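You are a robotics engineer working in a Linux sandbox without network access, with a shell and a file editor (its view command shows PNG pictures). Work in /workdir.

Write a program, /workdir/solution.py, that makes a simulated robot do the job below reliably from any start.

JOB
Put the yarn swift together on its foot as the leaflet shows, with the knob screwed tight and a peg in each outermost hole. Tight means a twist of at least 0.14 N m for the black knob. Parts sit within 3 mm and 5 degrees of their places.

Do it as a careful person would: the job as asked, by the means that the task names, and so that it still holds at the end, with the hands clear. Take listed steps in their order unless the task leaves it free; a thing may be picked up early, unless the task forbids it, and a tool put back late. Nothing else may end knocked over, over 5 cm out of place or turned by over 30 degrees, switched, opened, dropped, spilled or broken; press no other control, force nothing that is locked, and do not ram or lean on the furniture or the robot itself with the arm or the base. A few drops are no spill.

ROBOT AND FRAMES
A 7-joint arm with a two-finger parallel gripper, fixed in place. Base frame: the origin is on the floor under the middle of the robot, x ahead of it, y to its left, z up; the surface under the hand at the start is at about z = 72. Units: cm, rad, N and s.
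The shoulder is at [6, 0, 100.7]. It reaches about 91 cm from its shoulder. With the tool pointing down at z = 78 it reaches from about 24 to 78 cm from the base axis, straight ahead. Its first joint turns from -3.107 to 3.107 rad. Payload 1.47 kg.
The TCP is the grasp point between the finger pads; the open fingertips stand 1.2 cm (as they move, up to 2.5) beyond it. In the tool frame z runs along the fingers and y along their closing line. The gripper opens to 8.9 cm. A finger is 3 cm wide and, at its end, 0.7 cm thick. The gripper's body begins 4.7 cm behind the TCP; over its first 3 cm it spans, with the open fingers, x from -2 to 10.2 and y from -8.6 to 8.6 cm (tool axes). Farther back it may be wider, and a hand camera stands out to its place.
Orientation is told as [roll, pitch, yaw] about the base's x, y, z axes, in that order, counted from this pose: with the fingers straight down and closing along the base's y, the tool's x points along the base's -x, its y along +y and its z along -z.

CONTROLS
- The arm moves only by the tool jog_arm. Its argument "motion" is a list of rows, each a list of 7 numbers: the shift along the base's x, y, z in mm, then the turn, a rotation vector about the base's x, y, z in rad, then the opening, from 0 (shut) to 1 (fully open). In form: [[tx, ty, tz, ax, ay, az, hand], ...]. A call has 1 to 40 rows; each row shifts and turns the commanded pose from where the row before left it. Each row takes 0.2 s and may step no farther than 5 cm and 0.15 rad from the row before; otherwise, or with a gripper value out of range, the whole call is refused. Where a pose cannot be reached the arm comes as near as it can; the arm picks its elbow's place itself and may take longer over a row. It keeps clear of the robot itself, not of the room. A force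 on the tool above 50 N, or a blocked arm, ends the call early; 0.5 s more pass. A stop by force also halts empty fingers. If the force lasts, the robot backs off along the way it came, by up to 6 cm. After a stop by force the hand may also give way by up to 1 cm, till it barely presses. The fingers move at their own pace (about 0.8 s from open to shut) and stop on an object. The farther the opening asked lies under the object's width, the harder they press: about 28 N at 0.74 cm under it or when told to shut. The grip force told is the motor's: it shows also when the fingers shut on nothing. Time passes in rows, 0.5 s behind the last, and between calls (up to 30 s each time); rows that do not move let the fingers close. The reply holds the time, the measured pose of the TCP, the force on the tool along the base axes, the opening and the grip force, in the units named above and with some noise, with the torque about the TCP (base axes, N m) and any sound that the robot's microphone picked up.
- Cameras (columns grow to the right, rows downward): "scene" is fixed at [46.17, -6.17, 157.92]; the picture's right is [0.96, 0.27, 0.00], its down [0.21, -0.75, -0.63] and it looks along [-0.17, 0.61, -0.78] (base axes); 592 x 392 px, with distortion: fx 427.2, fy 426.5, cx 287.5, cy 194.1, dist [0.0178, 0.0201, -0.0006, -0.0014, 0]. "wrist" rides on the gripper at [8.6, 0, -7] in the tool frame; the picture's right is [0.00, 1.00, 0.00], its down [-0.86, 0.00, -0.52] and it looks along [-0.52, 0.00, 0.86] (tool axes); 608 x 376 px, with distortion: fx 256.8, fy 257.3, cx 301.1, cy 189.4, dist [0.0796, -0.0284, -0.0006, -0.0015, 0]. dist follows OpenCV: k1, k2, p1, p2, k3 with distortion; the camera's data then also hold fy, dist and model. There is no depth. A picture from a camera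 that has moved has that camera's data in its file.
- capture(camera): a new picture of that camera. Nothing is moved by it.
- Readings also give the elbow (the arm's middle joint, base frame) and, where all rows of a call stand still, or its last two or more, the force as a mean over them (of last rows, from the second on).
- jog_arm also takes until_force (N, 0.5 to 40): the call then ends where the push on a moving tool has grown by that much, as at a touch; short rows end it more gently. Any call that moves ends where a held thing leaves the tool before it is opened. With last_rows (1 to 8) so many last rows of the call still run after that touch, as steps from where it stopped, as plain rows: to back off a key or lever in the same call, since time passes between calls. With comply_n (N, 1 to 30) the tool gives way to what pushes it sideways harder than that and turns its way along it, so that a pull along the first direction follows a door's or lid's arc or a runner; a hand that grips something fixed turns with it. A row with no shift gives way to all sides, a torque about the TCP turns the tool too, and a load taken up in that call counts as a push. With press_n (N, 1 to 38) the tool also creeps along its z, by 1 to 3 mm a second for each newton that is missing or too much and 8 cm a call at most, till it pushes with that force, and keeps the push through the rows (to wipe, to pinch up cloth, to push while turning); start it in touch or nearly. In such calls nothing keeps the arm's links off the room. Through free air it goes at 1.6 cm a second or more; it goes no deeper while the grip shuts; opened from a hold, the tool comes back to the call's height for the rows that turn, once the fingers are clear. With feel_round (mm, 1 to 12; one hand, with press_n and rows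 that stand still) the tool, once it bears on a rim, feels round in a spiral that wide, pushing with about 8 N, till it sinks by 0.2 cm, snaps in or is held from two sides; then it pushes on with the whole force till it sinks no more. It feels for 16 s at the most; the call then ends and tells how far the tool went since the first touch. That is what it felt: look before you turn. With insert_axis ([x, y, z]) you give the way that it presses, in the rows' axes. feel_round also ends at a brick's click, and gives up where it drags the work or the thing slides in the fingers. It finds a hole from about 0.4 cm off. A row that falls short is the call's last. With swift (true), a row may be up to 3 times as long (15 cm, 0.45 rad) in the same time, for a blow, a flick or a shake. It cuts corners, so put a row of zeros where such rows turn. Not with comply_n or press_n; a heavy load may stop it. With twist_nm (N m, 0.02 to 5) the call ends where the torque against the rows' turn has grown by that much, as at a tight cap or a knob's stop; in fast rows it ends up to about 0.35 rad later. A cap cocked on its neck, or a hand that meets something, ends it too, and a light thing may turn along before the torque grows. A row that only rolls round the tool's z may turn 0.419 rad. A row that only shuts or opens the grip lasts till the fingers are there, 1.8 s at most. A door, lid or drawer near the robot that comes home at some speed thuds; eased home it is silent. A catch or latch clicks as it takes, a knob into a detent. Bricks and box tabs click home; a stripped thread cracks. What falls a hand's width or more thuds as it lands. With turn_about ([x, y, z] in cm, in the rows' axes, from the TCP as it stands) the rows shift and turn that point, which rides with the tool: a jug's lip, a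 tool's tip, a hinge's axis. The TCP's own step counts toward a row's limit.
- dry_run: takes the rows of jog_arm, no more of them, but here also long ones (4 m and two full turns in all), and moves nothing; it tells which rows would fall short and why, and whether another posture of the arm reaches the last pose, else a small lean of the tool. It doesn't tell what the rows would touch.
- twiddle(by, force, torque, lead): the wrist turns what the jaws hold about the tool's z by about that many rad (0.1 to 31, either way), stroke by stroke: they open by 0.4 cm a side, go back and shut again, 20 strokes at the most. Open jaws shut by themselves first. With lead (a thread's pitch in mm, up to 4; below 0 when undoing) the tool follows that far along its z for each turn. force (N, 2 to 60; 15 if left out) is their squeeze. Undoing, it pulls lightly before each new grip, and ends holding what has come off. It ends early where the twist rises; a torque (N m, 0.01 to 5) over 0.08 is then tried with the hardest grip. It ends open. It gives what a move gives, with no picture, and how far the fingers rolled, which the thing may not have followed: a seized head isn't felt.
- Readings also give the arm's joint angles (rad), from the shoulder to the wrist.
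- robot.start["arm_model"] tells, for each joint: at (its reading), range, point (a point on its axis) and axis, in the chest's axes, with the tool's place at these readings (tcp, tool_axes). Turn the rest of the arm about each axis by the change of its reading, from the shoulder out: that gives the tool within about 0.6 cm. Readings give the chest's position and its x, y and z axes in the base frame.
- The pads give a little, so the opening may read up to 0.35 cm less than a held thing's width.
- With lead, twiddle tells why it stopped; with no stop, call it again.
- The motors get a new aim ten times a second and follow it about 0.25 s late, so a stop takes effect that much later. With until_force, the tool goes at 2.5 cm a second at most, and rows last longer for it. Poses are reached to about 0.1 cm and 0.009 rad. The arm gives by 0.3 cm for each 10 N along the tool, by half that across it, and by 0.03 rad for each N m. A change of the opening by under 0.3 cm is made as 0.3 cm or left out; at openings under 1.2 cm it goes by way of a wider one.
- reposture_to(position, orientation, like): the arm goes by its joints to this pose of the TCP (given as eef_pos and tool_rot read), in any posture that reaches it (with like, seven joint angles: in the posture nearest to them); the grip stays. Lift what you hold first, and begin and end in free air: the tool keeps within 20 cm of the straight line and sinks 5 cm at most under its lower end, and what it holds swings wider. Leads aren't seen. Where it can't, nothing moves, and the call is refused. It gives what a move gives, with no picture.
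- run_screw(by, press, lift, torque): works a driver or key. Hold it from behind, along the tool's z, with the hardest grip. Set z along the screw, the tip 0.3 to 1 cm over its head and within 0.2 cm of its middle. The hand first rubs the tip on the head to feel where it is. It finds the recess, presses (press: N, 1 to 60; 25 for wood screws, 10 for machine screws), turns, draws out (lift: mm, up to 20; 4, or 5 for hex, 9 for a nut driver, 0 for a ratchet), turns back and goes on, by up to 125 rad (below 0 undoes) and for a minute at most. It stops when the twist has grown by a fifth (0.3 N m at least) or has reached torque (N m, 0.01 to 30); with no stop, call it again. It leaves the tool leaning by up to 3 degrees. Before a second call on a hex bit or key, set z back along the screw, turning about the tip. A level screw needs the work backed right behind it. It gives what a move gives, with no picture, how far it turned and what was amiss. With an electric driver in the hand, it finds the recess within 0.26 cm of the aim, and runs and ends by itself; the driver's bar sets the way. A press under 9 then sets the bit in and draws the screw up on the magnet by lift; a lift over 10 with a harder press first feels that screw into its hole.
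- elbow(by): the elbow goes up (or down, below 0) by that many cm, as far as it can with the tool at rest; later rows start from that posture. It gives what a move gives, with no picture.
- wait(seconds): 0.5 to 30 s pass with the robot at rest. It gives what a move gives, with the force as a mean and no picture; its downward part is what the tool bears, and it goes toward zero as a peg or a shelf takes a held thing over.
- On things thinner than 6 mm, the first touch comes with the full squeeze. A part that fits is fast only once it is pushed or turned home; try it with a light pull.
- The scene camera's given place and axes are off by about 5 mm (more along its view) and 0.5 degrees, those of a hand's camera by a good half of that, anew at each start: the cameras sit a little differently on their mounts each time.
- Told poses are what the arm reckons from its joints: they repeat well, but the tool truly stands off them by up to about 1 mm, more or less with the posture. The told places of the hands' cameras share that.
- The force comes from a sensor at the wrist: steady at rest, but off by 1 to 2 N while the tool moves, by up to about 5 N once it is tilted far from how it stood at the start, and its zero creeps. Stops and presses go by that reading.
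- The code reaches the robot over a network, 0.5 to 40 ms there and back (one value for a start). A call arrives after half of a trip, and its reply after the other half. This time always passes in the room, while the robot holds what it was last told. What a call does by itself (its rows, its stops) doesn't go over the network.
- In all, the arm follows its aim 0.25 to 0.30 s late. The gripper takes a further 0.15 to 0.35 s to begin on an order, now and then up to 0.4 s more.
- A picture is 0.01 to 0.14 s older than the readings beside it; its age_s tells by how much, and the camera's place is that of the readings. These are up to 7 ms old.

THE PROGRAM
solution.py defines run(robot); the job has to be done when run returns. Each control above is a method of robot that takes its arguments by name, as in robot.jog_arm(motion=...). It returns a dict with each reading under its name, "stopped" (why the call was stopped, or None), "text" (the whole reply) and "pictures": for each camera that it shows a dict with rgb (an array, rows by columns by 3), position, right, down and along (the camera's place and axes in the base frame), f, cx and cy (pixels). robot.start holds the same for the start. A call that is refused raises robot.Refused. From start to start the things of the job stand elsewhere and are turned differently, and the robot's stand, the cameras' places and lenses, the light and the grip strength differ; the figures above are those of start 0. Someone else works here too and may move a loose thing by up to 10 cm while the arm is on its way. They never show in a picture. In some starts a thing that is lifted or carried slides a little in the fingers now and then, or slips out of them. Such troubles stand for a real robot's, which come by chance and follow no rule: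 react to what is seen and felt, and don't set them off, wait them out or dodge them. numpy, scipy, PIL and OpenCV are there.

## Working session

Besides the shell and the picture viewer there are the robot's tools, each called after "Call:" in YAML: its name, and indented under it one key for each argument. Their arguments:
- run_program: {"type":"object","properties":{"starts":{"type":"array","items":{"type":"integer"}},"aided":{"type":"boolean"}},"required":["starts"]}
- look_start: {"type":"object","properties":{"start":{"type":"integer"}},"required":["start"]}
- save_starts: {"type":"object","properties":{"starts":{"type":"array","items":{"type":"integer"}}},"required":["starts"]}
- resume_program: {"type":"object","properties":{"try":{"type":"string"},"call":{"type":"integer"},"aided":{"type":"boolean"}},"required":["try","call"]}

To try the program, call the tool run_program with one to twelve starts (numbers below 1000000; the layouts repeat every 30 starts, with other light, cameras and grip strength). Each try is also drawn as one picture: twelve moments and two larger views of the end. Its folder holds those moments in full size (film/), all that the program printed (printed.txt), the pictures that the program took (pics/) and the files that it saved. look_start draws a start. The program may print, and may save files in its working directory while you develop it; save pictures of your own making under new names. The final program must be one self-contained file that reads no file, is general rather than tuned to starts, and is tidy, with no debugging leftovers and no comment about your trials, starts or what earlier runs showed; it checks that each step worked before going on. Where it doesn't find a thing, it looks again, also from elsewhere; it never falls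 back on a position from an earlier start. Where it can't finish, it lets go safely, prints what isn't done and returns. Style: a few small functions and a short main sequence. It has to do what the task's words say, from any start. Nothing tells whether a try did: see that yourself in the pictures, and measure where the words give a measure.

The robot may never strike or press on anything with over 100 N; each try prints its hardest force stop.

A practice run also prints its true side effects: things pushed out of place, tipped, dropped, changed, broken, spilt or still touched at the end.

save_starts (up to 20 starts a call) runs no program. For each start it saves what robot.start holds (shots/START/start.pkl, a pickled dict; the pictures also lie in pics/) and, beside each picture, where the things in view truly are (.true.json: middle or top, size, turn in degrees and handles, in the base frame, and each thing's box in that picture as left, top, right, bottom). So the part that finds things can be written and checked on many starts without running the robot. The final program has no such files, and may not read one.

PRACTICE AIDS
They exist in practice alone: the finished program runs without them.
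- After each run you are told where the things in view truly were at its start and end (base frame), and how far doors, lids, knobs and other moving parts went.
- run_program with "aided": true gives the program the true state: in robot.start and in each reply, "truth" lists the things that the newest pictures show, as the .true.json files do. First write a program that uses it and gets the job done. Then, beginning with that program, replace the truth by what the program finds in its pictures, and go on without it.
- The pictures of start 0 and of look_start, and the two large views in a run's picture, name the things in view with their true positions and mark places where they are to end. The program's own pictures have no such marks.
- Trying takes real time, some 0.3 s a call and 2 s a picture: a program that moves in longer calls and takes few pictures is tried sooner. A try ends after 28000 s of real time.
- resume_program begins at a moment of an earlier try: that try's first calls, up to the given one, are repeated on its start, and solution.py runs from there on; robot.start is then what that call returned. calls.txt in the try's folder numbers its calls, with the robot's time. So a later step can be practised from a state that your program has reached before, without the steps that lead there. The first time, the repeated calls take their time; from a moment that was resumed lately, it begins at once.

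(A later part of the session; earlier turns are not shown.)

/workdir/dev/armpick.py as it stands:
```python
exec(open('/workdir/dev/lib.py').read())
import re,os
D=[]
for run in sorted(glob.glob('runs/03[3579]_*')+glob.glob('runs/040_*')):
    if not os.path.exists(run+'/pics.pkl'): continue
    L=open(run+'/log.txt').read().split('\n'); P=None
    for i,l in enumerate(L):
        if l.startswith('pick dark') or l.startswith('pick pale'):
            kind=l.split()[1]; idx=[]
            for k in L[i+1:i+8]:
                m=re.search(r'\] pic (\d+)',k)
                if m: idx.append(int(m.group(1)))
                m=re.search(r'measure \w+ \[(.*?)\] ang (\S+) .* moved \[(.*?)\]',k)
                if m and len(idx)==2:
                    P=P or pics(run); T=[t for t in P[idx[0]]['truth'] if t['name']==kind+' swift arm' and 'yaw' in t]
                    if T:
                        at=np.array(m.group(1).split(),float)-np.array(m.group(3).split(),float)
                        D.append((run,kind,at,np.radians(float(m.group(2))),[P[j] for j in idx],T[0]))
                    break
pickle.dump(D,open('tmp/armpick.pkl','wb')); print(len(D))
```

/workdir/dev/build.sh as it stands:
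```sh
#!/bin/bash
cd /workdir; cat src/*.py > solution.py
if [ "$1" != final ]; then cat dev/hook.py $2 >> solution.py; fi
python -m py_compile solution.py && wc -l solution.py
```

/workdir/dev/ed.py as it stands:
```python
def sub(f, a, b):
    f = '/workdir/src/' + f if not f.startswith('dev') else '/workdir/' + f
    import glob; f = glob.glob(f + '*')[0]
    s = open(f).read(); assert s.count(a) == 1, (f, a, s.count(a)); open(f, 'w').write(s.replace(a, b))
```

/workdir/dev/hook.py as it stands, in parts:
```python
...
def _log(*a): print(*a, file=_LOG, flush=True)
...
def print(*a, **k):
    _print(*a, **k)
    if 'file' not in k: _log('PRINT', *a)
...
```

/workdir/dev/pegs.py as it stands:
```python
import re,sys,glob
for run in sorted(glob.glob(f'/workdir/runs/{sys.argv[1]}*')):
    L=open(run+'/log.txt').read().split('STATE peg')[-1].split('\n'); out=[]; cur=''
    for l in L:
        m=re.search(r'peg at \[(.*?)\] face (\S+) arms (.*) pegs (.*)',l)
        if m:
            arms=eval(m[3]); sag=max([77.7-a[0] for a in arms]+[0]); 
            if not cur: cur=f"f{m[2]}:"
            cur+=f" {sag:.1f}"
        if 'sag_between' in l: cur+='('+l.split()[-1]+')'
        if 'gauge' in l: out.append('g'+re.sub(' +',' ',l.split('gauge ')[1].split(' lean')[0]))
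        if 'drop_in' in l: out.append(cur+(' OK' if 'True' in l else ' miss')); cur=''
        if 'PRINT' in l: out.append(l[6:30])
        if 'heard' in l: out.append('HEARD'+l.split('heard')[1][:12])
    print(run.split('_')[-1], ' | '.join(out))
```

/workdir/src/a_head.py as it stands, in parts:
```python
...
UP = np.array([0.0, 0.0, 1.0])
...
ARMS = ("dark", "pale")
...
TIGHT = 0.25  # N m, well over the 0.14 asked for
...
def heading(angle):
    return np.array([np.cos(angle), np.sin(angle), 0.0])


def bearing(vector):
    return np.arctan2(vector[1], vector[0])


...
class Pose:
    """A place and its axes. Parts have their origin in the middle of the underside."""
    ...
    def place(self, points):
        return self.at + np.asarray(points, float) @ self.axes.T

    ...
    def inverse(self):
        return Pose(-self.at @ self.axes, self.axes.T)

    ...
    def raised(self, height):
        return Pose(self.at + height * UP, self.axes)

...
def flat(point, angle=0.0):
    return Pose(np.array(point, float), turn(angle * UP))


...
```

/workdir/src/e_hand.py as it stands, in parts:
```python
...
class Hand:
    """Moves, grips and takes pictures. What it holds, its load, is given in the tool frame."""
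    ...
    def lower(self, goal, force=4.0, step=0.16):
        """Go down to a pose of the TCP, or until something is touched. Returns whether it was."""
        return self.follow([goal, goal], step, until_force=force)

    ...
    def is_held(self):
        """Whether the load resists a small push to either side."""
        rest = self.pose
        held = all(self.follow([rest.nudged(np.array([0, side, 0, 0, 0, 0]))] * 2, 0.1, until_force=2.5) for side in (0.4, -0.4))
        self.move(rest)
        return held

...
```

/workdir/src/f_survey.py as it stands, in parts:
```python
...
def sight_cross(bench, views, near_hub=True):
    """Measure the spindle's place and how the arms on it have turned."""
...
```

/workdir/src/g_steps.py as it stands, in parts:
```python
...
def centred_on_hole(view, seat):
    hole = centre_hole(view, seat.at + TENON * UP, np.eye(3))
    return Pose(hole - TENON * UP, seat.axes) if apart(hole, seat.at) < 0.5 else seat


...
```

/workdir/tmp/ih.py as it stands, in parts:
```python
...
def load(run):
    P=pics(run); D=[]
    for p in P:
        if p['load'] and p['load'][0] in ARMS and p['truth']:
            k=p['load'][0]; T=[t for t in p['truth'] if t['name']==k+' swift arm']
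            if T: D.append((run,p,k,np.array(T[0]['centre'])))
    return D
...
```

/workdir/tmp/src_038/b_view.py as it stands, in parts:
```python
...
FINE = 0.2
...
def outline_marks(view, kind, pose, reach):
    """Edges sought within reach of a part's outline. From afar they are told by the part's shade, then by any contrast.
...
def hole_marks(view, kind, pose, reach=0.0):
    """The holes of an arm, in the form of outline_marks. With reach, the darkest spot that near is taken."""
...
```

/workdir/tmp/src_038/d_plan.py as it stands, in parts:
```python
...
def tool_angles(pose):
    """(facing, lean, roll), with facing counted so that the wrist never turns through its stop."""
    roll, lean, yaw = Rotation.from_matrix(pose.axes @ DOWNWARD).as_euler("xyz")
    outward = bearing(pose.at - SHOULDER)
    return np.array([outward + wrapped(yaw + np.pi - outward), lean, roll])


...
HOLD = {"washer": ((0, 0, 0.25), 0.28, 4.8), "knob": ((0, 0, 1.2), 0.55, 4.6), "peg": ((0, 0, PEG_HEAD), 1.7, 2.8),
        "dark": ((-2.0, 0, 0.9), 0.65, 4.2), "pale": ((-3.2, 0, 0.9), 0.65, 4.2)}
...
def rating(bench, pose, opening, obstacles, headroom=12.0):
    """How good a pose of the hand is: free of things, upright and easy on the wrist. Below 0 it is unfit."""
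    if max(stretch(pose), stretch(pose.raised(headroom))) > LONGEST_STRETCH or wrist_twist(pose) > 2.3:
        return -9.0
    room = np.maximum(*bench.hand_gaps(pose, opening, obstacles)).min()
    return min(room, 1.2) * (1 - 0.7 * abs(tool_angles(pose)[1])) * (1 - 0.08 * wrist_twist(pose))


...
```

```bash
cd /workdir && cd dev && python - <<'EOF'
from ed import sub
sub('b_','''        marks = [outline_marks(view, kind, near, search) for view in views]
        if search < FINE:
            marks = [np.vstack([edges] + [hole_marks(view, kind, near)] * 4) for view, edges in zip(views, marks)]
''','''        marks = [np.vstack([outline_marks(view, kind, near, search)] + [hole_marks(view, kind, near, search * (search > FINE))] * 4)
                 for view in views]
''')
sub('g_','''    slides = (0, -0.5, 0.5, -1, 1) if kind in ARMS else (0,)
    guesses = [hand.pose @ hand.as_gripped @ flat((slid, 0, 0)) for slid in slides] + [hand.held]
''','''    guesses = [hand.pose @ hand.as_gripped, hand.held]
''')
EOF
cd ..; for r in 037 039 040; do python dev/pegs.py $r; done
```

```text
start10 f-50: 0.0 0.0(-0.04) 0.0(-0.07) OK | f100: 0.0 0.0(0.02) 0.0(0.03) OK | f-140: 0.0 0.1(0.10) 0.0(0.02) OK | f20: 0.0 0.0(-0.03) 0.0(0.03) OK | done
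start12 f-30: 0.0 0.0(-0.09) 0.0(-0.07) OK | f130: 0.0 0.0(0.02) 0.0(0.02) OK | f-110: 0.0 0.0(-0.01) 0.0(-0.02) OK | f40: 0.0 0.0(0.07) 0.0(-0.05) OK | done
start2 f-40: 0.0 0.0(0.05) 0.0(-0.00) OK | f110: 0.0 0.0(0.06) 0.0(0.04) OK | f-130: 0.0 0.3(0.30) miss | f-130: 0.0 0.4(0.36) miss | f-130: 0.0 0.0(0.05) 0.0(0.02) OK | f30: 0.0 0.0(0.04) 0.0(-0.04) OK | done
start35 f-40: 0.0 0.0(0.42) miss | f-40: 0.0 0.0(0.39) miss | f-40: 0.0 0.0(0.09) 0.0(0.26) miss | f-40: 0.0 0.4(0.06) 0.6(-0.06) OK | f120: 0.0 0.0(-0.05) 0.0(-0.07) OK | the peg has slid in the  | f-120: 0.0 0.0(0.03) 0.0(-0.00) OK | f40: 0.0 0.0(-0.00) 0.0(-0.02) OK | done
start39 f-30: 0.0 0.0(0.04) 0.0(0.03) OK | f120: 0.0 0.0(-0.01) 0.0(0.01) OK | f-110: 0.0 0.0(0.06) 0.0(0.02) OK | f40: 0.0 0.0(-0.07) 0.0(-0.04) OK | done
start6 f10: 0.0 0.2(0.26) miss | f10: 0.0 0.0(0.08) 0.0(0.07) OK | f-170: 0.0 0.0(0.03) 0.0(0.07) OK | f-70: 0.0 0.0(0.01) 0.0(0.01) OK | f80: 0.0 0.0(0.00) 0.0(-0.03) OK | done
start30 f-30: 0.0 0.0(0.01) 0.0(-0.01) OK | f120: 0.0 0.0(0.06) 0.0(0.11) OK | f-120: 0.0 0.3(0.28) miss | f-120: 0.0 0.0(0.02) 0.0(0.03) OK | f40: 0.0 0.0(0.03) 0.0(0.02) OK | The swift is put togethe
start31 f-40: 0.0 0.0(-0.03) 0.0(0.01) OK | f120: 0.0 0.0(0.05) 0.0(0.02) OK | f-130: 0.0 0.0(0.01) 0.0(0.12) OK | f30: 0.0 0.0(0.01) 0.0(0.06) OK | The swift is put togethe
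start33 f-60: 0.0 0.0(0.08) 0.0(0.02) OK | f80: 0.0 0.0(0.04) 0.0(0.03) OK | f-160: 0.0 0.0(0.04) 0.0(0.07) OK | f10: 0.0 0.0(0.02) 0.0(0.05) OK | The swift is put togethe
start34 f-60: 0.0 0.0(0.03) 0.0(0.03) OK | f90: 0.0 0.0(-0.04) 0.0(-0.05) OK | f-160: 0.0 0.0(0.01) 0.0(0.06) OK | f10: 0.0 0.0(0.05) 0.0(0.01) OK | The swift is put togethe
start36 f10: 0.0 0.3(0.30) miss | f10: 0.0 0.1(0.14) 0.0(0.11) OK | f-170: 0.0 0.0(0.05) 0.0(0.07) OK | f-70: 0.0 0.0(0.08) 0.0(-0.02) OK | the peg has slid in the  | f80: 0.0 0.0(-0.01) 0.0(-0.04) OK | The swift is put togethe
start38 Not done: knob, peg (the
start41 f10: 0.0 0.0(0.03) 0.0(0.05) OK | f-160: 0.0 0.0(0.03) 0.0(0.03) OK | f-60: 0.0 0.0(0.02) 0.0(0.00) OK | Not done: peg (not found
start43 f10: 0.0 0.0(0.02) 0.0(0.01) OK | f-150: 0.0 0.0(0.04) 0.0(0.04) OK | f-60: 0.0 0.0(-0.05) 0.0(-0.01) OK | the peg has slid in the  | the peg has slid in the  | f90: 0.0 0.0 0.0 0.0 0.0(-0.02) 0.1 0.1(-0.01) OK | The swift is put togethe
start38 the peg has slid in the  | f-50: 0.0 0.0(0.02) 0.0(0.02) OK | the peg has slid in the  | f100: 0.0 0.0(-0.04) 0.0(0.01) OK | HEARD: thud']   | f-140: 0.0 0.4(-0.29) 0.0(-0.29) OK | Not done: peg (not found
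start41 f10: 0.0 0.0(-0.04) 0.0(-0.03) OK | the peg has slid in the  | HEARD: thud']   | f-170: 0.0 0.2(-0.29) 0.0(-0.29) OK | Not done: peg (not found
start60 f-30: 0.0 0.0(0.04) 0.0(0.07) OK | f120: 0.0 0.0(-0.02) 0.0(-0.06) OK | f40: 0.0 0.0(0.05) 0.0(0.07) OK | HEARD: thud']   | f-120: 0.1 0.2(-0.30) 0.0(-0.30) OK | Not done: peg (not found
start62 f-40: 0.0 0.0(0.02) 0.0(0.03) OK | f110: 0.0 0.0(0.00) 0.0(0.01) OK | the peg has slid in the  | f-130: 0.0 0.3(0.27) miss | f-130: 0.0 0.0(-0.01) 0.0(-0.03) OK | f30: 0.0 0.0(-0.01) 0.0(-0.03) OK | The swift is put togethe
start65 f-40: 0.0 0.0(0.07) 0.0(0.15) OK | f120: 0.0 0.0(0.04) 0.0(0.04) OK | f-119: 0.0 0.0(0.01) 0.0(0.04) OK | f30: 0.0 0.0(-0.03) 0.0(0.02) OK | The swift is put togethe
start67 f20: 0.0 0.0(-0.06) 0.0(-0.02) OK | f-150: 0.0 0.0(-0.03) 0.0(-0.01) OK | the peg has slid in the  | f-50: 0.0 0.0(0.03) 0.0(-0.01) OK | f90: 0.0 0.0(0.02) 0.0(0.06) OK | The swift is put togethe
start69 f-30: 0.0 0.0(-0.02) 0.0(-0.02) OK | f130: 0.0 0.0(0.04) 0.0(0.05) OK | f-110: 0.0 0.0(0.02) 0.0(0.02) OK | f40: 0.0 0.0(0.00) 0.0(0.02) OK | The swift is put togethe
start70 f-50: 0.0 0.0(0.10) 0.0(0.00) OK | f100: 0.0 0.0(-0.04) 0.0(0.03) OK | f-140: 0.0 0.4(0.34) miss | f-140: 0.0 0.0(0.05) 0.0(0.02) OK | f20: 0.0 0.0(-0.11) 0.0(-0.01) OK | The swift is put togethe
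start72 the pale is not where it | the pale is not where it | the pale is not where it | the pale is not where it | the pale is not where it | the pale is not where it | the pale is not where it | the pale is not where it | Not done: pale, knob, pe
start74 f0: 0.0 0.0(0.10) 0.0(0.07) OK | f-170: 0.0 0.0(0.08) 0.0(0.09) OK | f-70: 0.0 0.0(0.01) 0.0(0.05) OK | f81: 0.0 0.0(0.01) 0.0(0.10) OK | The swift is put togethe
```

```bash
cd /workdir && cd dev && python - <<'EOF'
from ed import sub
sub('d_','''    """Of a part's equal seats, the one that suits the hand best, with its rating."""
''','''    """Of a part's equal seats, the one that suits the hand best, with its rating.

    A peg must be aimed most exactly along its arm, and the camera tells most exactly what lies across its view.
    """
''')
sub('d_','''    headroom = 3.0 if load.kind == "peg" else 12.0
    scores = [rating(bench, pose, HOLD[load.kind][2], obstacles, headroom) for pose in hovering]
''','''    headroom, along_arm = (3.0, 0.6) if load.kind == "peg" else (12.0, 0.0)
    scores = [rating(bench, pose, HOLD[load.kind][2], obstacles, headroom) * (1 - along_arm * abs(np.cos(seat.angle - bearing(seat.at))))
              for pose, seat in zip(hovering, seats)]
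''')
sub('g_','''# Offsets to try, with x away from the spindle.''','''# Offsets to try, with x toward the camera.''')
sub('g_','''        goal.at += flat(0 * UP, bench.cross.angle + bearing(seat.at)).place(offset)
''','''        goal.at += flat(0 * UP, tool_angles(hand.pose)[0]).place(offset)
''')
sub('g_','''    if share > 0.3:
        hand.load.pose = hand.pose.inverse() @ pose
    sight_cross(bench, [view], near_hub=False)
    return centred_on_hole(view, bench.cross @ seat)
''','''    if share > 0.3:
        seen = hand.pose.inverse() @ pose
        hand.load.pose = Pose(seen.at + (hand.as_gripped.at - seen.at) * [0.5, 0, 0.5], seen.axes)
    sight_cross(bench, [view], near_hub=False)
    hole = centred_on_hole(view, bench.cross @ seat)
    return Pose(hole.at + 0.02 * heading(bearing(hole.at - bench.cross.at)), hole.axes)
''')
sub('g_','''    """As sight_seat, for a peg."""''','''    """As sight_seat, for a peg. The aim is a shade outward, where the arm's yielding helps the peg in."""''')
EOF
cd ..; dev/build.sh dev
```

```text
1344 solution.py
```

Call:
run_program:
  starts: [38,41,60,72,62,70,30,36]
  aided: true

```text
start 38: the program ran to its end; ended at 691 s after 253 calls; force stops 0; side effects: none; picture: runs/046_start38/film.png
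truly, at the start (base frame, cm): brass washer middle [50.9, 26.5, 73.4], turned -47.0 degrees; dark swift arm middle [32.3, 43.2, 72.9], turned -156.0 degrees; pale swift arm middle [22.2, 63.7, 72.9], turned -44.0 degrees; swift peg middle [64.5, 36.7, 77.5], turned -47.0 degrees; swift peg middle [61.9, 39.5, 77.5], turned -47.0 degrees; swift peg middle [61.7, 34.1, 77.5], turned -47.0 degrees; swift peg middle [59.1, 36.9, 77.5], turned -47.0 degrees; black knob middle [46.3, 18.4, 73.4], turned -5.0 degrees; peg board middle [54.2, 29.6, 73.0], turned -47.0 degrees
truly, at the end (base frame, cm): dark swift arm middle [41.3, 44.2, 78.6], turned -68.0 degrees; pale swift arm middle [41.4, 44.2, 78.6], turned 23.0 degrees; swift peg middle [26.4, 38.0, 83.0], turned 97.0 degrees; swift peg middle [56.3, 50.3, 83.0], turned 7.0 degrees; swift peg middle [35.0, 59.1, 83.0], turned -23.0 degrees; swift peg middle [47.8, 29.2, 83.0], turned -54.0 degrees; black knob middle [41.4, 44.2, 80.6], turned 28.0 degrees; peg board middle [54.2, 29.6, 73.0], turned -47.0 degrees; leaflet middle [62.4, 59.7, 85.3], turned -48.0 degrees
The swift is put together.

start 41: the program ran to its end; ended at 740 s after 274 calls; force stops 0; side effects: none; picture: runs/046_start41/film.png
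truly, at the start (base frame, cm): brass washer middle [39.2, 28.6, 73.4], turned -46.0 degrees; dark swift arm middle [21.6, 65.2, 72.9], turned -46.0 degrees; pale swift arm middle [18.8, 71.3, 72.9], turned -47.0 degrees; swift peg middle [52.8, 38.9, 77.5], turned -46.0 degrees; swift peg middle [50.1, 41.6, 77.5], turned -46.0 degrees; swift peg middle [50.0, 36.3, 77.5], turned -46.0 degrees; swift peg middle [47.4, 39.0, 77.5], turned -46.0 degrees; black knob middle [27.8, 58.4, 73.0], turned -156.0 degrees; peg board middle [42.5, 31.7, 73.0], turned -46.0 degrees
truly, at the end (base frame, cm): dark swift arm middle [34.3, 44.2, 78.6], turned 45.0 degrees; pale swift arm middle [34.3, 44.2, 78.6], turned -45.0 degrees; swift peg middle [22.8, 55.7, 83.0], turned 31.0 degrees; swift peg middle [45.8, 32.7, 83.0], turned -40.0 degrees; swift peg middle [22.9, 32.7, 83.0], turned 50.0 degrees; swift peg middle [45.9, 55.6, 83.0], turned 80.0 degrees; black knob middle [34.3, 44.2, 80.6], turned -147.0 degrees; peg board middle [42.5, 31.7, 73.0], turned -46.0 degrees; leaflet middle [57.1, 59.2, 85.3], turned -45.0 degrees
the peg has slid in the fingers; looking again
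The swift is put together.

start 60: the program ran to its end; ended at 727 s after 268 calls; force stops 0; side effects: none; picture: runs/046_start60/film.png
truly, at the start (base frame, cm): brass washer middle [39.5, 27.6, 73.4], turned -49.0 degrees; dark swift arm middle [20.6, 54.2, 72.9], turned -18.0 degrees; pale swift arm middle [19.4, 80.5, 72.9], turned -40.0 degrees; swift peg middle [53.5, 37.2, 77.5], turned -49.0 degrees; swift peg middle [51.0, 40.1, 77.5], turned -49.0 degrees; swift peg middle [50.6, 34.7, 77.5], turned -49.0 degrees; swift peg middle [48.1, 37.6, 77.5], turned -49.0 degrees; black knob middle [24.1, 33.7, 73.0], turned 82.0 degrees
truly, at the end (base frame, cm): dark swift arm middle [30.8, 47.8, 78.6], turned 15.0 degrees; pale swift arm middle [30.8, 47.8, 78.6], turned -75.0 degrees; swift peg middle [34.9, 32.1, 83.0], turned -74.0 degrees; swift peg middle [26.7, 63.5, 83.0], turned -33.0 degrees; swift peg middle [46.5, 51.9, 83.0], turned 96.0 degrees; swift peg middle [15.1, 43.6, 83.0], turned 17.0 degrees; black knob middle [30.8, 47.7, 80.6], turned 72.0 degrees; peg board middle [42.9, 30.5, 73.0], turned -49.0 degrees; leaflet middle [53.8, 63.0, 85.3], turned -43.0 degrees; light switch rocker middle [67.6, 64.7, 119.3], turned to 7.0 degrees (shut -7.0, open 7.0)
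truly, parts that move: light switch rocker turns from -7 (shut) to 7 (open) degrees: 7 at the start, 7 to 7 on the way, 7 at the end
The swift is put together.

start 72: the program ran to its end; ended at 708 s after 255 calls; force stops 0; side effects: none; picture: runs/046_start72/film.png
truly, at the start (base frame, cm): brass washer middle [44.4, 31.4, 73.4], turned -56.0 degrees; dark swift arm middle [27.9, 68.3, 72.9], turned -46.0 degrees; pale swift arm middle [29.6, 80.0, 72.9], turned 130.0 degrees; swift peg middle [59.5, 39.2, 77.5], turned -56.0 degrees; swift peg middle [57.4, 42.3, 77.5], turned -56.0 degrees; swift peg middle [56.4, 37.1, 77.5], turned -56.0 degrees; swift peg middle [54.2, 40.2, 77.5], turned -56.0 degrees; black knob middle [49.0, 34.4, 73.4], turned 39.0 degrees
truly, at the end (base frame, cm): dark swift arm middle [37.8, 47.7, 78.6], turned 6.0 degrees; pale swift arm middle [37.8, 47.8, 78.6], turned 96.0 degrees; swift peg middle [54.0, 49.4, 83.0], turned -2.0 degrees; swift peg middle [21.7, 46.1, 83.0], turned -72.0 degrees; swift peg middle [39.5, 31.6, 83.0], turned -92.0 degrees; swift peg middle [36.1, 63.8, 83.0], turned 10.0 degrees; black knob middle [37.8, 47.7, 80.6], turned 55.0 degrees; peg board middle [48.1, 33.9, 73.0], turned -56.0 degrees; leaflet middle [59.5, 60.6, 85.3], turned -46.0 degrees; light switch rocker middle [74.6, 64.7, 119.3], turned to 7.0 degrees (shut -7.0, open 7.0)
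truly, parts that move: light switch rocker turns from -7 (shut) to 7 (open) degrees: 7 at the start, 7 to 7 on the way, 7 at the end
The swift is put together.

start 62: the program ran to its end; ended at 733 s after 273 calls; force stops 0; side effects: none; picture: runs/046_start62/film.png
truly, at the start (base frame, cm): brass washer middle [48.3, 31.1, 73.4], turned -51.0 degrees; dark swift arm middle [22.7, 63.1, 72.9], turned -48.0 degrees; pale swift arm middle [19.6, 71.3, 72.9], turned -47.0 degrees; swift peg middle [62.5, 40.3, 77.5], turned -51.0 degrees; swift peg middle [60.1, 43.2, 77.5], turned -51.0 degrees; swift peg middle [59.6, 37.9, 77.5], turned -51.0 degrees; swift peg middle [57.2, 40.8, 77.5], turned -51.0 degrees; black knob middle [38.1, 60.8, 73.0], turned 179.0 degrees
truly, at the end (base frame, cm): dark swift arm middle [37.8, 47.8, 78.6], turned -68.0 degrees; pale swift arm middle [37.9, 47.7, 78.6], turned 22.0 degrees; swift peg middle [22.8, 41.6, 83.0], turned 103.0 degrees; swift peg middle [52.9, 53.9, 83.0], turned 2.0 degrees; swift peg middle [31.7, 62.8, 83.0], turned -110.0 degrees; swift peg middle [44.0, 32.7, 83.0], turned -68.0 degrees; black knob middle [37.8, 47.7, 80.6], turned -166.0 degrees; peg board middle [51.7, 33.9, 73.0], turned -51.0 degrees; leaflet middle [60.0, 63.3, 85.3], turned -42.0 degrees; light switch rocker middle [74.6, 64.7, 119.3], turned to 7.0 degrees (shut -7.0, open 7.0)
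truly, parts that move: light switch rocker turns from -7 (shut) to 7 (open) degrees: 7 at the start, 7 to 7 on the way, 7 at the end
the peg has slid in the fingers; looking again
The swift is put together.

start 70: the program ran to its end; ended at 758 s after 279 calls; force stops 0; side effects: none; picture: runs/046_start70/film.png
truly, at the start (base frame, cm): brass washer middle [58.9, 16.4, 73.4], turned -42.0 degrees; dark swift arm middle [36.4, 55.1, 72.9], turned -43.0 degrees; pale swift arm middle [29.4, 60.1, 72.9], turned -53.0 degrees; swift peg middle [71.6, 27.6, 77.5], turned -42.0 degrees; swift peg middle [68.8, 30.2, 77.5], turned -42.0 degrees; swift peg middle [69.1, 24.8, 77.5], turned -42.0 degrees; swift peg middle [66.3, 27.4, 77.5], turned -42.0 degrees; black knob middle [54.9, 44.6, 73.0], turned 6.0 degrees
truly, at the end (base frame, cm): dark swift arm middle [48.5, 37.1, 78.6], turned 15.0 degrees; pale swift arm middle [48.5, 37.1, 78.6], turned -75.0 degrees; swift peg middle [32.8, 33.0, 83.0], turned 94.0 degrees; swift peg middle [64.2, 41.2, 83.0], turned 13.0 degrees; swift peg middle [52.6, 21.4, 83.0], turned -58.0 degrees; swift peg middle [44.3, 52.8, 83.0], turned -28.0 degrees; black knob middle [48.4, 37.1, 80.6], turned 20.0 degrees; peg board middle [61.9, 19.8, 73.0], turned -42.0 degrees; leaflet middle [70.9, 53.4, 85.3], turned -47.0 degrees
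the knob has moved; looking again
The swift is put together.

start 30: the program ran to its end; ended at 813 s after 296 calls; force stops 0; side effects: none; picture: runs/046_start30/film.png
truly, at the start (base frame, cm): brass washer middle [39.5, 27.6, 73.4], turned -49.0 degrees; dark swift arm middle [20.6, 54.2, 72.9], turned -18.0 degrees; pale swift arm middle [19.4, 80.5, 72.9], turned -40.0 degrees; swift peg middle [53.5, 37.2, 77.5], turned -49.0 degrees; swift peg middle [51.0, 40.1, 77.5], turned -49.0 degrees; swift peg middle [50.6, 34.7, 77.5], turned -49.0 degrees; swift peg middle [48.1, 37.6, 77.5], turned -49.0 degrees; black knob middle [24.1, 33.7, 73.0], turned 82.0 degrees; peg board middle [42.9, 30.5, 73.0], turned -49.0 degrees
truly, at the end (base frame, cm): dark swift arm middle [30.7, 47.8, 78.6], turned 15.0 degrees; pale swift arm middle [30.7, 47.8, 78.6], turned -75.0 degrees; swift peg middle [34.9, 32.1, 83.0], turned -74.0 degrees; swift peg middle [26.6, 63.5, 83.0], turned -34.0 degrees; swift peg middle [46.4, 51.9, 83.0], turned 84.0 degrees; swift peg middle [15.0, 43.7, 83.0], turned 16.0 degrees; black knob middle [30.8, 47.7, 80.6], turned 60.0 degrees; peg board middle [42.9, 30.5, 73.0], turned -49.0 degrees; leaflet middle [53.8, 63.0, 85.3], turned -43.0 degrees
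the peg has slid in the fingers; looking again
the peg has slid in the fingers; looking again
The swift is put together.

start 36: the program ran to its end; ended at 766 s after 289 calls; force stops 0; side effects: none; picture: runs/046_start36/film.png
truly, at the start (base frame, cm): brass washer middle [47.7, 22.3, 73.4], turned -36.0 degrees; dark swift arm middle [25.3, 56.4, 72.9], turned -45.0 degrees; pale swift arm middle [23.8, 64.3, 72.9], turned -42.0 degrees; swift peg middle [59.2, 34.9, 77.5], turned -36.0 degrees; swift peg middle [56.1, 37.1, 77.5], turned -36.0 degrees; swift peg middle [56.9, 31.8, 77.5], turned -36.0 degrees; swift peg middle [53.9, 34.0, 77.5], turned -36.0 degrees; black knob middle [39.5, 31.2, 73.0], turned -159.0 degrees; leaflet middle [60.3, 56.5, 85.3], turned -42.0 degrees
truly, at the end (base frame, cm): dark swift arm middle [37.8, 40.6, 78.6], turned 44.0 degrees; pale swift arm middle [37.9, 40.7, 78.6], turned -46.0 degrees; swift peg middle [26.4, 52.2, 83.0], turned 30.0 degrees; swift peg middle [49.1, 29.1, 83.0], turned -33.0 degrees; swift peg middle [49.5, 52.0, 83.0], turned 89.0 degrees; swift peg middle [26.3, 29.4, 83.0], turned 57.0 degrees; black knob middle [37.8, 40.7, 80.6], turned 177.0 degrees; peg board middle [50.3, 26.0, 73.0], turned -36.0 degrees; leaflet middle [60.3, 56.5, 85.3], turned -42.0 degrees
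a part slipped out of the fingers; looking again
The swift is put together.
```

```bash
cd /workdir; python dev/pegs.py 046; cp -r src tmp/src_046; for r in runs/046_*; do echo $r $(grep -c 'sight_seat' $r/log.txt) $(grep 'twiddle' $r/log.txt | tail -1 | cut -c1-200) $(tail -1 $r/log.txt); done
```

```text
start30 the peg has slid in the  | the peg has slid in the  | f-90: 0.0 0.0(0.07) 0.0(0.06) OK | f90: 0.0 0.0(0.03) 0.0(-0.03) OK | f90: 0.0 0.0(-0.02) 0.0(-0.04) OK | f-90: 0.0 0.0(0.03) 0.0(0.04) OK | The swift is put togethe
start36 f90: 0.0 0.0(0.02) 0.0(-0.00) OK | f-90: 0.0 0.0(0.04) 0.0(0.05) OK | f-90: 0.0 0.0(-0.07) 0.0(-0.01) OK | f90: 0.0 0.0(0.06) 0.0(-0.03) OK | The swift is put togethe
start38 f-90: 0.0 0.0(0.01) 0.0(0.05) OK | f90: 0.0 0.0(-0.04) 0.0(-0.02) OK | f-90: 0.0 0.0(0.02) 0.0(0.03) OK | f70: 0.0 0.0(-0.03) 0.0(0.03) OK | The swift is put togethe
start41 f80: 0.0 0.0(-0.09) 0.0(-0.10) OK | the peg has slid in the  | f-90: 0.0 0.0 0.0 0.0 0.0(-0.02) 0.0 0.0(-0.04) OK | f-90: 0.0 0.0(0.03) 0.0(0.10) OK | f90: 0.0 0.0(0.02) 0.0(0.02) OK | The swift is put togethe
start60 f-90: 0.0 0.2(0.22) miss | f-90: 0.0 0.0(-0.01) 0.0(0.01) OK | f90: 0.0 0.0(0.01) 0.0(0.03) OK | f90: 0.0 0.0(-0.01) 0.0(-0.03) OK | f-90: 0.0 0.0(0.00) 0.0(0.01) OK | The swift is put togethe
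start62 f-90: 0.0 0.0(-0.03) 0.0(0.04) OK | f90: 0.0 0.0(-0.00) 0.0(0.04) OK | the peg has slid in the  | f-90: 0.0 0.0(0.01) 0.0(0.06) OK | f70: 0.0 0.0(-0.01) 0.0(0.02) OK | The swift is put togethe
start70 f-90: 0.0 0.0(-0.05) 0.0(-0.01) OK | f90: 0.0 0.0(0.05) 0.0(-0.03) OK | f-90: 0.0 0.0(0.02) 0.0(0.03) OK | f70: 0.0 0.0(0.01) 0.0(0.05) OK | The swift is put togethe
start72 f-40: 0.0 0.0(0.06) 0.0(0.04) OK | f90: 0.0 0.0(0.01) 0.0(0.04) OK | f-90: 0.0 0.0(-0.00) 0.0(-0.04) OK | f90: 0.0 0.0(0.00) 0.0(0.03) OK | The swift is put togethe
runs/046_start30 4 [120] twiddle t=440.6 [30.71, 47.67, 82.81] F [0.3, -0.7, 0.3] w 4.65 the twist at the wrist rose to the torque asked for 9.303 real 668 cpu 44 calls 296 pics 93
runs/046_start36 5 [159] twiddle t=498.9 [37.87, 40.76, 82.72] F [0.2, -0.5, 0.6] w 4.64 the twist at the wrist rose to the torque asked for 6.981 real 625 cpu 40 calls 289 pics 84
runs/046_start38 4 [128] twiddle t=433.8 [41.44, 44.19, 83.1] F [-0.1, 0.0, 0.2] w 4.68 the twist at the wrist rose to the torque asked for 6.964 real 558 cpu 34 calls 253 pics 77
runs/046_start41 4 [117] twiddle t=421.4 [34.34, 44.23, 82.8] F [0.8, 0.3, 0.2] w 4.64 the twist at the wrist rose to the torque asked for 7.802 real 582 cpu 38 calls 274 pics 86
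runs/046_start60 5 [142] twiddle t=480.6 [30.73, 47.68, 83.02] F [0.3, -0.2, -0.3] w 4.64 the twist at the wrist rose to the torque asked for 7.784 real 593 cpu 36 calls 268 pics 81
runs/046_start62 4 [116] twiddle t=406.7 [37.81, 47.65, 82.75] F [-0.1, -0.1, 0.2] w 4.6 the twist at the wrist rose to the torque asked for 6.807 real 596 cpu 36 calls 273 pics 85
runs/046_start70 4 [150] twiddle t=498.1 [48.41, 36.95, 82.85] F [0.4, 0.0, 0.4] w 4.68 the twist at the wrist rose to the torque asked for 6.964 real 605 cpu 43 calls 279 pics 89
runs/046_start72 4 [128] twiddle t=455.7 [37.86, 47.68, 82.9] F [-0.4, 0.0, -0.6] w 4.67 the twist at the wrist rose to the torque asked for 7.906 real 588 cpu 34 calls 255 pics 77
```

```bash
cd /workdir && dev/build.sh final
```

```text
1262 solution.py
```

Call:
run_program:
  starts: [91,93,94,95]

```text
start 91: the program ran to its end; ended at 921 s after 347 calls; force stops 0; side effects: none; picture: runs/047_start91/film.png
truly, at the start (base frame, cm): brass washer middle [50.3, 30.5, 73.4], turned -45.0 degrees; dark swift arm middle [28.9, 68.6, 72.9], turned -46.0 degrees; pale swift arm middle [27.6, 78.0, 72.9], turned -47.0 degrees; swift peg middle [63.6, 41.1, 77.5], turned -45.0 degrees; swift peg middle [60.9, 43.8, 77.5], turned -45.0 degrees; swift peg middle [60.9, 38.4, 77.5], turned -45.0 degrees; swift peg middle [58.2, 41.1, 77.5], turned -45.0 degrees; black knob middle [45.2, 42.7, 73.0], turned 135.0 degrees
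truly, at the end (base frame, cm): dark swift arm middle [41.4, 51.3, 78.6], turned 15.0 degrees; pale swift arm middle [41.4, 51.3, 78.6], turned -75.0 degrees; swift peg middle [57.1, 55.4, 83.0], turned -20.0 degrees; swift peg middle [25.8, 47.2, 83.0], turned 90.0 degrees; swift peg middle [45.6, 35.6, 83.0], turned -68.0 degrees; swift peg middle [37.2, 66.9, 83.0], turned -58.0 degrees; black knob middle [41.4, 51.3, 80.6], turned 92.0 degrees; peg board middle [53.4, 33.7, 73.0], turned -45.0 degrees; leaflet middle [64.4, 67.2, 85.3], turned -45.0 degrees
the peg has slid in the fingers; looking again
the peg has slid in the fingers; looking again
The swift is put together.

start 93: the program ran to its end; ended at 685 s after 251 calls; force stops 0; side effects: none; picture: runs/047_start93/film.png
truly, at the start (base frame, cm): brass washer middle [56.1, 21.0, 73.4], turned -35.0 degrees; dark swift arm middle [41.2, 59.3, 72.9], turned -46.0 degrees; pale swift arm middle [30.3, 60.2, 72.9], turned -45.0 degrees; swift peg middle [67.5, 33.6, 77.5], turned -35.0 degrees; swift peg middle [64.4, 35.9, 77.5], turned -35.0 degrees; swift peg middle [65.3, 30.6, 77.5], turned -35.0 degrees; swift peg middle [62.2, 32.8, 77.5], turned -35.0 degrees; black knob middle [33.6, 36.2, 73.0], turned -106.0 degrees
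truly, at the end (base frame, cm): dark swift arm middle [48.5, 37.1, 78.6], turned 30.0 degrees; pale swift arm middle [48.5, 37.2, 78.6], turned -60.0 degrees; swift peg middle [62.6, 45.3, 83.0], turned 5.0 degrees; swift peg middle [34.4, 29.1, 83.0], turned 105.0 degrees; swift peg middle [40.4, 51.2, 83.0], turned -15.0 degrees; swift peg middle [56.5, 23.1, 83.0], turned -47.0 degrees; black knob middle [48.4, 37.1, 80.6], turned -164.0 degrees; peg board middle [58.7, 24.7, 73.0], turned -35.0 degrees; leaflet middle [72.1, 52.7, 85.3], turned -45.0 degrees; light switch rocker middle [85.2, 54.1, 119.3], turned to 7.0 degrees (shut -7.0, open 7.0)
truly, parts that move: light switch rocker turns from -7 (shut) to 7 (open) degrees: 7 at the start, 7 to 7 on the way, 7 at the end
The swift is put together.

start 94: the program ran to its end; ended at 298 s after 120 calls; force stops 0; side effects: none; picture: runs/047_start94/film.png
truly, at the start (base frame, cm): brass washer middle [42.9, 26.5, 73.4], turned -28.0 degrees; dark swift arm middle [27.5, 59.5, 72.9], turned -47.0 degrees; pale swift arm middle [21.4, 64.9, 72.9], turned -46.0 degrees; swift peg middle [52.4, 40.6, 77.5], turned -28.0 degrees; swift peg middle [49.1, 42.4, 77.5], turned -28.0 degrees; swift peg middle [50.7, 37.2, 77.5], turned -28.0 degrees; swift peg middle [47.3, 39.0, 77.5], turned -28.0 degrees; black knob middle [21.5, 33.9, 73.0], turned 177.0 degrees
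truly, at the end (base frame, cm): dark swift arm middle [37.8, 40.6, 78.6], turned 33.0 degrees; pale swift arm middle [37.8, 40.6, 78.6], turned -55.0 degrees; swift peg middle [52.4, 40.6, 77.5], turned -28.0 degrees; swift peg middle [49.1, 42.3, 77.5], turned -28.0 degrees; swift peg middle [50.7, 37.2, 77.5], turned -28.0 degrees; swift peg middle [47.3, 39.0, 77.5], turned -28.0 degrees; black knob middle [38.5, 28.0, 73.0], turned 62.0 degrees; peg board middle [45.0, 30.5, 73.0], turned -28.0 degrees; leaflet middle [60.0, 56.5, 85.3], turned -42.0 degrees
truly, parts that move: light switch rocker turns from -7 (shut) to 7 (open) degrees: 7 at the start, 7 to 7 on the way, 7 at the end
Not done: knob, peg (the knob does not come tight)

start 95: the program ran to its end; ended at 745 s after 278 calls; force stops 0; side effects: none; picture: runs/047_start95/film.png
truly, at the start (base frame, cm): brass washer middle [50.0, 30.3, 73.4], turned -52.0 degrees; dark swift arm middle [30.5, 63.8, 72.9], turned -48.0 degrees; pale swift arm middle [29.6, 73.3, 72.9], turned -46.0 degrees; swift peg middle [64.4, 39.3, 77.5], turned -52.0 degrees; swift peg middle [62.1, 42.3, 77.5], turned -52.0 degrees; swift peg middle [61.5, 36.9, 77.5], turned -52.0 degrees; swift peg middle [59.1, 39.9, 77.5], turned -52.0 degrees; black knob middle [29.7, 52.1, 73.0], turned -130.0 degrees
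truly, at the end (base frame, cm): dark swift arm middle [44.9, 47.7, 78.6], turned 6.0 degrees; pale swift arm middle [44.9, 47.7, 78.6], turned -83.0 degrees; swift peg middle [61.0, 49.6, 83.0], turned -4.0 degrees; swift peg middle [28.8, 45.9, 83.0], turned 74.0 degrees; swift peg middle [43.1, 63.9, 83.0], turned -76.0 degrees; swift peg middle [46.7, 31.6, 83.0], turned -86.0 degrees; black knob middle [44.9, 47.7, 80.6], turned -164.0 degrees; peg board middle [53.5, 33.1, 73.0], turned -52.0 degrees; leaflet middle [67.8, 63.5, 85.3], turned -45.0 degrees; light switch rocker middle [81.7, 64.7, 119.3], turned to 7.0 degrees (shut -7.0, open 7.0)
truly, parts that move: light switch rocker turns from -7 (shut) to 7 (open) degrees: 7 at the start, 7 to 7 on the way, 7 at the end
a part slipped out of the fingers; looking again
The swift is put together.
```

View /workdir/runs/047_start94/film.png

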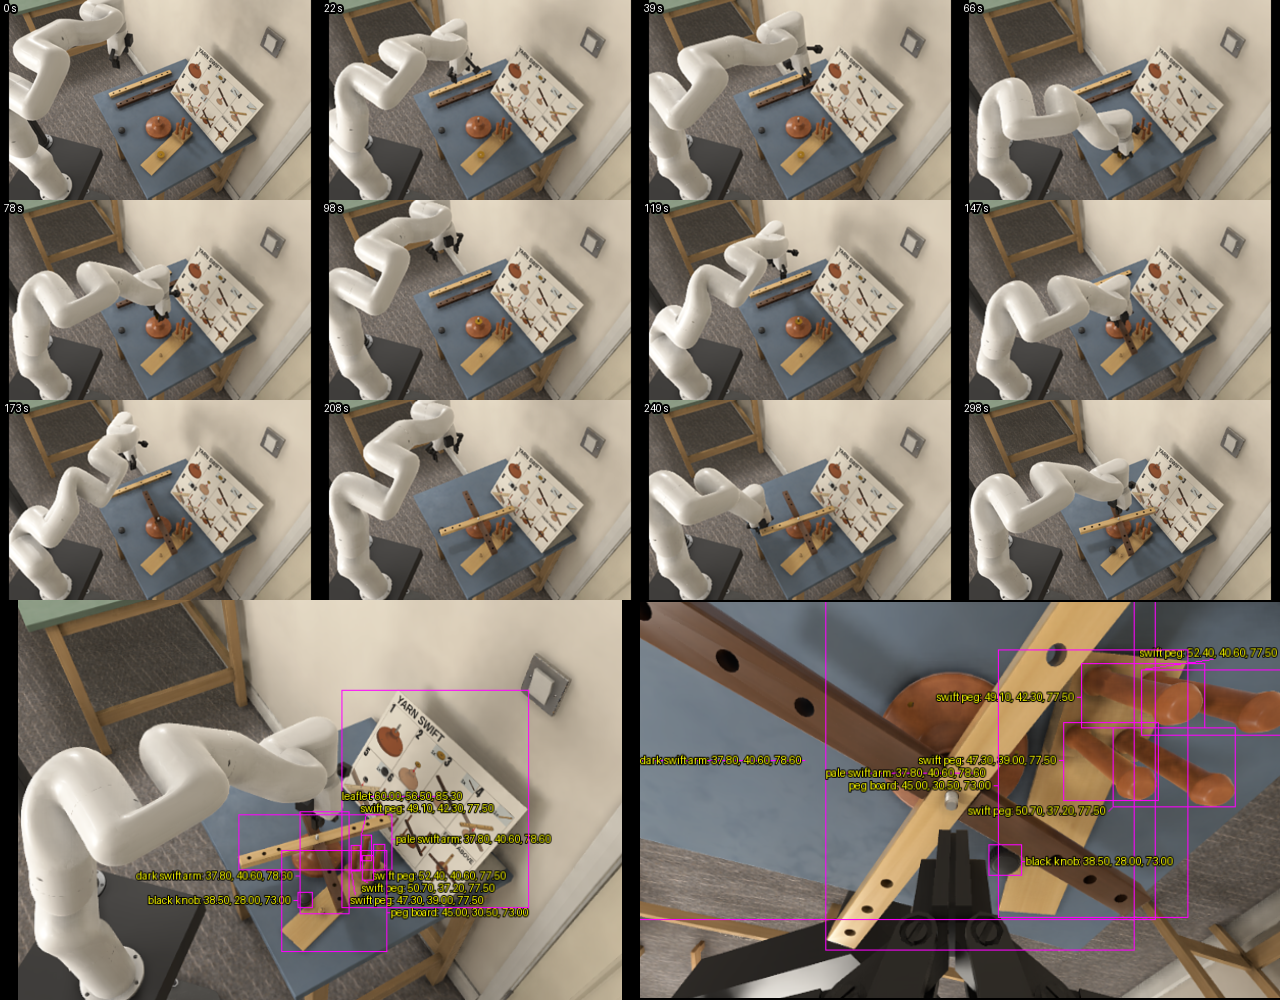

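```bash
cd /workdir && ls runs/047_start94 runs/047_start94/pics | head -80; tail -40 runs/047_start94/calls.txt | cut -c1-260
```

```text
runs/047_start94:
calls.txt
film
film.png
pics
printed.txt
solution.py

runs/047_start94/pics:
000_scene.json
000_scene.png
000_wrist.json
000_wrist.png
004_wrist.json
004_wrist.png
006_wrist.json
006_wrist.png
009_wrist.json
009_wrist.png
012_wrist.json
012_wrist.png
014_wrist.json
014_wrist.png
017_wrist.json
017_wrist.png
019_wrist.json
019_wrist.png
022_wrist.json
022_wrist.png
024_wrist.json
024_wrist.png
027_wrist.json
027_wrist.png
029_wrist.json
029_wrist.png
032_wrist.json
032_wrist.png
038_wrist.json
038_wrist.png
055_wrist.json
055_wrist.png
057_wrist.json
057_wrist.png
060_wrist.json
060_wrist.png
063_wrist.json
063_wrist.png
065_wrist.json
065_wrist.png
067_wrist.json
067_wrist.png
074_wrist.json
074_wrist.png
082_wrist.json
082_wrist.png
085_wrist.json
085_wrist.png
087_wrist.json
087_wrist.png
090_wrist.json
090_wrist.png
092_wrist.json
092_wrist.png
094_wrist.json
094_wrist.png
100_wrist.json
100_wrist.png
109_wrist.json
109_wrist.png
111_wrist.json
111_wrist.png
113_wrist.json
113_wrist.png
116_wrist.json
116_wrist.png
118_wrist.json
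118_wrist.png
120_wrist.json
120_wrist.png
126_wrist.json
81 194.5 s jog_arm
82 198.5 s jog_arm
83 200.1 s jog_arm
84 202.1 s jog_arm
85 207.7 s jog_arm
86 207.7 s capture
87 211.9 s jog_arm
88 211.9 s capture
89 216.1 s jog_arm
90 216.1 s capture
91 226.8 s jog_arm
92 226.8 s capture
93 229.7 s jog_arm
94 229.7 s capture
95 233.3 s jog_arm
96 233.3 s capture
97 237.9 s jog_arm
98 239.7 s jog_arm
99 241.5 s jog_arm
100 246.1 s jog_arm
101 246.1 s capture
102 247.6 s jog_arm
103 249.4 s jog_arm
104 251.4 s jog_arm
105 253.3 s jog_arm
106 255.3 s jog_arm
107 257.1 s jog_arm
108 258.3 s jog_arm
109 259.7 s jog_arm
110 261.5 s jog_arm
111 262.6 s jog_arm
112 264.2 s jog_arm
113 265.4 s jog_arm
114 266.6 s jog_arm
115 287.2 s twiddle
116 289.3 s twiddle
117 291.4 s twiddle
118 293.5 s twiddle
119 295.6 s twiddle
120 297.6 s jog_arm
```

```bash
cd /workdir; cat > tmp/x.py <<'EOF'

def _run(robot):
    _log(robot.start['text'][:600])
    def st():
        r = robot.capture(camera='wrist'); _log([t for t in r['truth'] if 'knob' in t['name'] or 'pale' in t['name']])
    st()
    for k in range(6):
        r = robot.twiddle(by=3.0, force=15.0, torque=TIGHT, lead=1.25); _log(r['text'][:700]); st()
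EOF
dev/build.sh dev tmp/x.py; python - <<'EOF'
import cv2,numpy as np,glob
f=sorted(glob.glob('/workdir/runs/047_start94/pics/*wrist.png'))[-3:]; print(f)
EOF
ls runs/047_start94/film
```

```text
1352 solution.py
['/workdir/runs/047_start94/pics/118_wrist.png', '/workdir/runs/047_start94/pics/120_wrist.png', '/workdir/runs/047_start94/pics/126_wrist.png']
00_0s.png
01_22s.png
02_39s.png
03_66s.png
04_78s.png
05_98s.png
06_119s.png
07_147s.png
08_173s.png
09_208s.png
10_240s.png
11_298s.png
```

Call:
resume_program:
  try: "047_start94"
  call: 114
  aided: true

```text
start 94: the program crashed; ended at 267 s after 1 calls; force stops 0; side effects: none; picture: runs/048_start94/film.png
truly, at the start (base frame, cm): brass washer middle [42.9, 26.5, 73.4], turned -28.0 degrees; dark swift arm middle [27.5, 59.5, 72.9], turned -47.0 degrees; pale swift arm middle [21.4, 64.9, 72.9], turned -46.0 degrees; swift peg middle [52.4, 40.6, 77.5], turned -28.0 degrees; swift peg middle [49.1, 42.4, 77.5], turned -28.0 degrees; swift peg middle [50.7, 37.2, 77.5], turned -28.0 degrees; swift peg middle [47.3, 39.0, 77.5], turned -28.0 degrees; black knob middle [21.5, 33.9, 73.0], turned 177.0 degrees
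truly, at the end (base frame, cm): dark swift arm middle [37.8, 40.6, 78.6], turned 38.0 degrees; pale swift arm middle [37.8, 40.7, 78.6], turned -52.0 degrees; swift peg middle [52.4, 40.6, 77.5], turned -28.0 degrees; swift peg middle [49.1, 42.4, 77.5], turned -28.0 degrees; swift peg middle [50.7, 37.2, 77.5], turned -28.0 degrees; swift peg middle [47.3, 39.0, 77.5], turned -28.0 degrees; black knob middle [39.3, 42.0, 81.1], turned 116.0 degrees; peg board middle [45.0, 30.5, 73.0], turned -28.0 degrees; leaflet middle [60.0, 56.5, 85.3], turned -42.0 degrees
truly, parts that move: light switch rocker turns from -7 (shut) to 7 (open) degrees: 7 at the start, 7 to 7 on the way, 7 at the end
Traceback (most recent call last):
  File "solution.py", line 1341, in run
    try: _run(_Rec(robot))
         ~~~~^^^^^^^^^^^^^
  File "solution.py", line 1350, in _run
    st()
    ~~^^
  File "solution.py", line 1349, in st
    r = robot.capture(camera='wrist'); _log([t for t in r['truth'] if 'knob' in t['name'] or 'pale' in t['name']])
  File "solution.py", line 1277, in call
    _PICS.append(dict(pic={**p, 'rgb': cv2.imencode('.png', p['rgb'])[1]}, reading={a: b for a, b in s.last.items() if a not in ('pictures', 'text')}, truth=r.get('truth'), n=_S['n'], mount=h.mount.copy(),
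                                                                                                                                                                                              ^^^^^^^
AttributeError: 'NoneType' object has no attribute 'mount'
```

```bash
cd /workdir && cat > tmp/x.py <<'EOF'

def _run(robot):
    hand = Hand(robot); hand.opening = 0.0
    def st():
        r = robot.capture(camera='wrist'); _log([t for t in r['truth'] if 'knob' in t['name'] or 'pale' in t['name']])
    _log(robot.start['text'][:600])
    st()
    for k in range(3):
        hand.lower(hand.pose.raised(-1.5), force=3.0); st()
    _log(hand.is_held()); st()
EOF
dev/build.sh dev tmp/x.py; python - <<'EOF'
import cv2,numpy as np,glob
f=sorted(glob.glob('/workdir/runs/047_start94/pics/*wrist.png'))[-4:]
im=[cv2.imread(x)[::-1,::-1] for x in f]
cv2.imwrite('/workdir/tmp/a.png',np.vstack([np.hstack(im[:2]),np.hstack(im[2:])]))
EOF
```

```text
1354 solution.py
```

Call:
resume_program:
  try: "047_start94"
  call: 106
  aided: true

```text
start 94: the program ran to its end; ended at 264 s after 11 calls; force stops 0; side effects: sw knob is still touched; picture: runs/049_start94/film.png
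truly, at the start (base frame, cm): brass washer middle [42.9, 26.5, 73.4], turned -28.0 degrees; dark swift arm middle [27.5, 59.5, 72.9], turned -47.0 degrees; pale swift arm middle [21.4, 64.9, 72.9], turned -46.0 degrees; swift peg middle [52.4, 40.6, 77.5], turned -28.0 degrees; swift peg middle [49.1, 42.4, 77.5], turned -28.0 degrees; swift peg middle [50.7, 37.2, 77.5], turned -28.0 degrees; swift peg middle [47.3, 39.0, 77.5], turned -28.0 degrees; black knob middle [21.5, 33.9, 73.0], turned 177.0 degrees
truly, at the end (base frame, cm): dark swift arm middle [37.8, 40.6, 78.6], turned 38.0 degrees; pale swift arm middle [37.8, 40.7, 78.6], turned -52.0 degrees; swift peg middle [52.4, 40.6, 77.5], turned -28.0 degrees; swift peg middle [49.1, 42.4, 77.5], turned -28.0 degrees; swift peg middle [50.7, 37.2, 77.5], turned -28.0 degrees; swift peg middle [47.3, 39.0, 77.5], turned -28.0 degrees; black knob middle [37.9, 40.7, 81.7], turned 94.0 degrees; peg board middle [45.0, 30.5, 73.0], turned -28.0 degrees; leaflet middle [60.0, 56.5, 85.3], turned -42.0 degrees
truly, parts that move: light switch rocker turns from -7 (shut) to 7 (open) degrees: 7 at the start, 7 to 7 on the way, 7 at the end
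```

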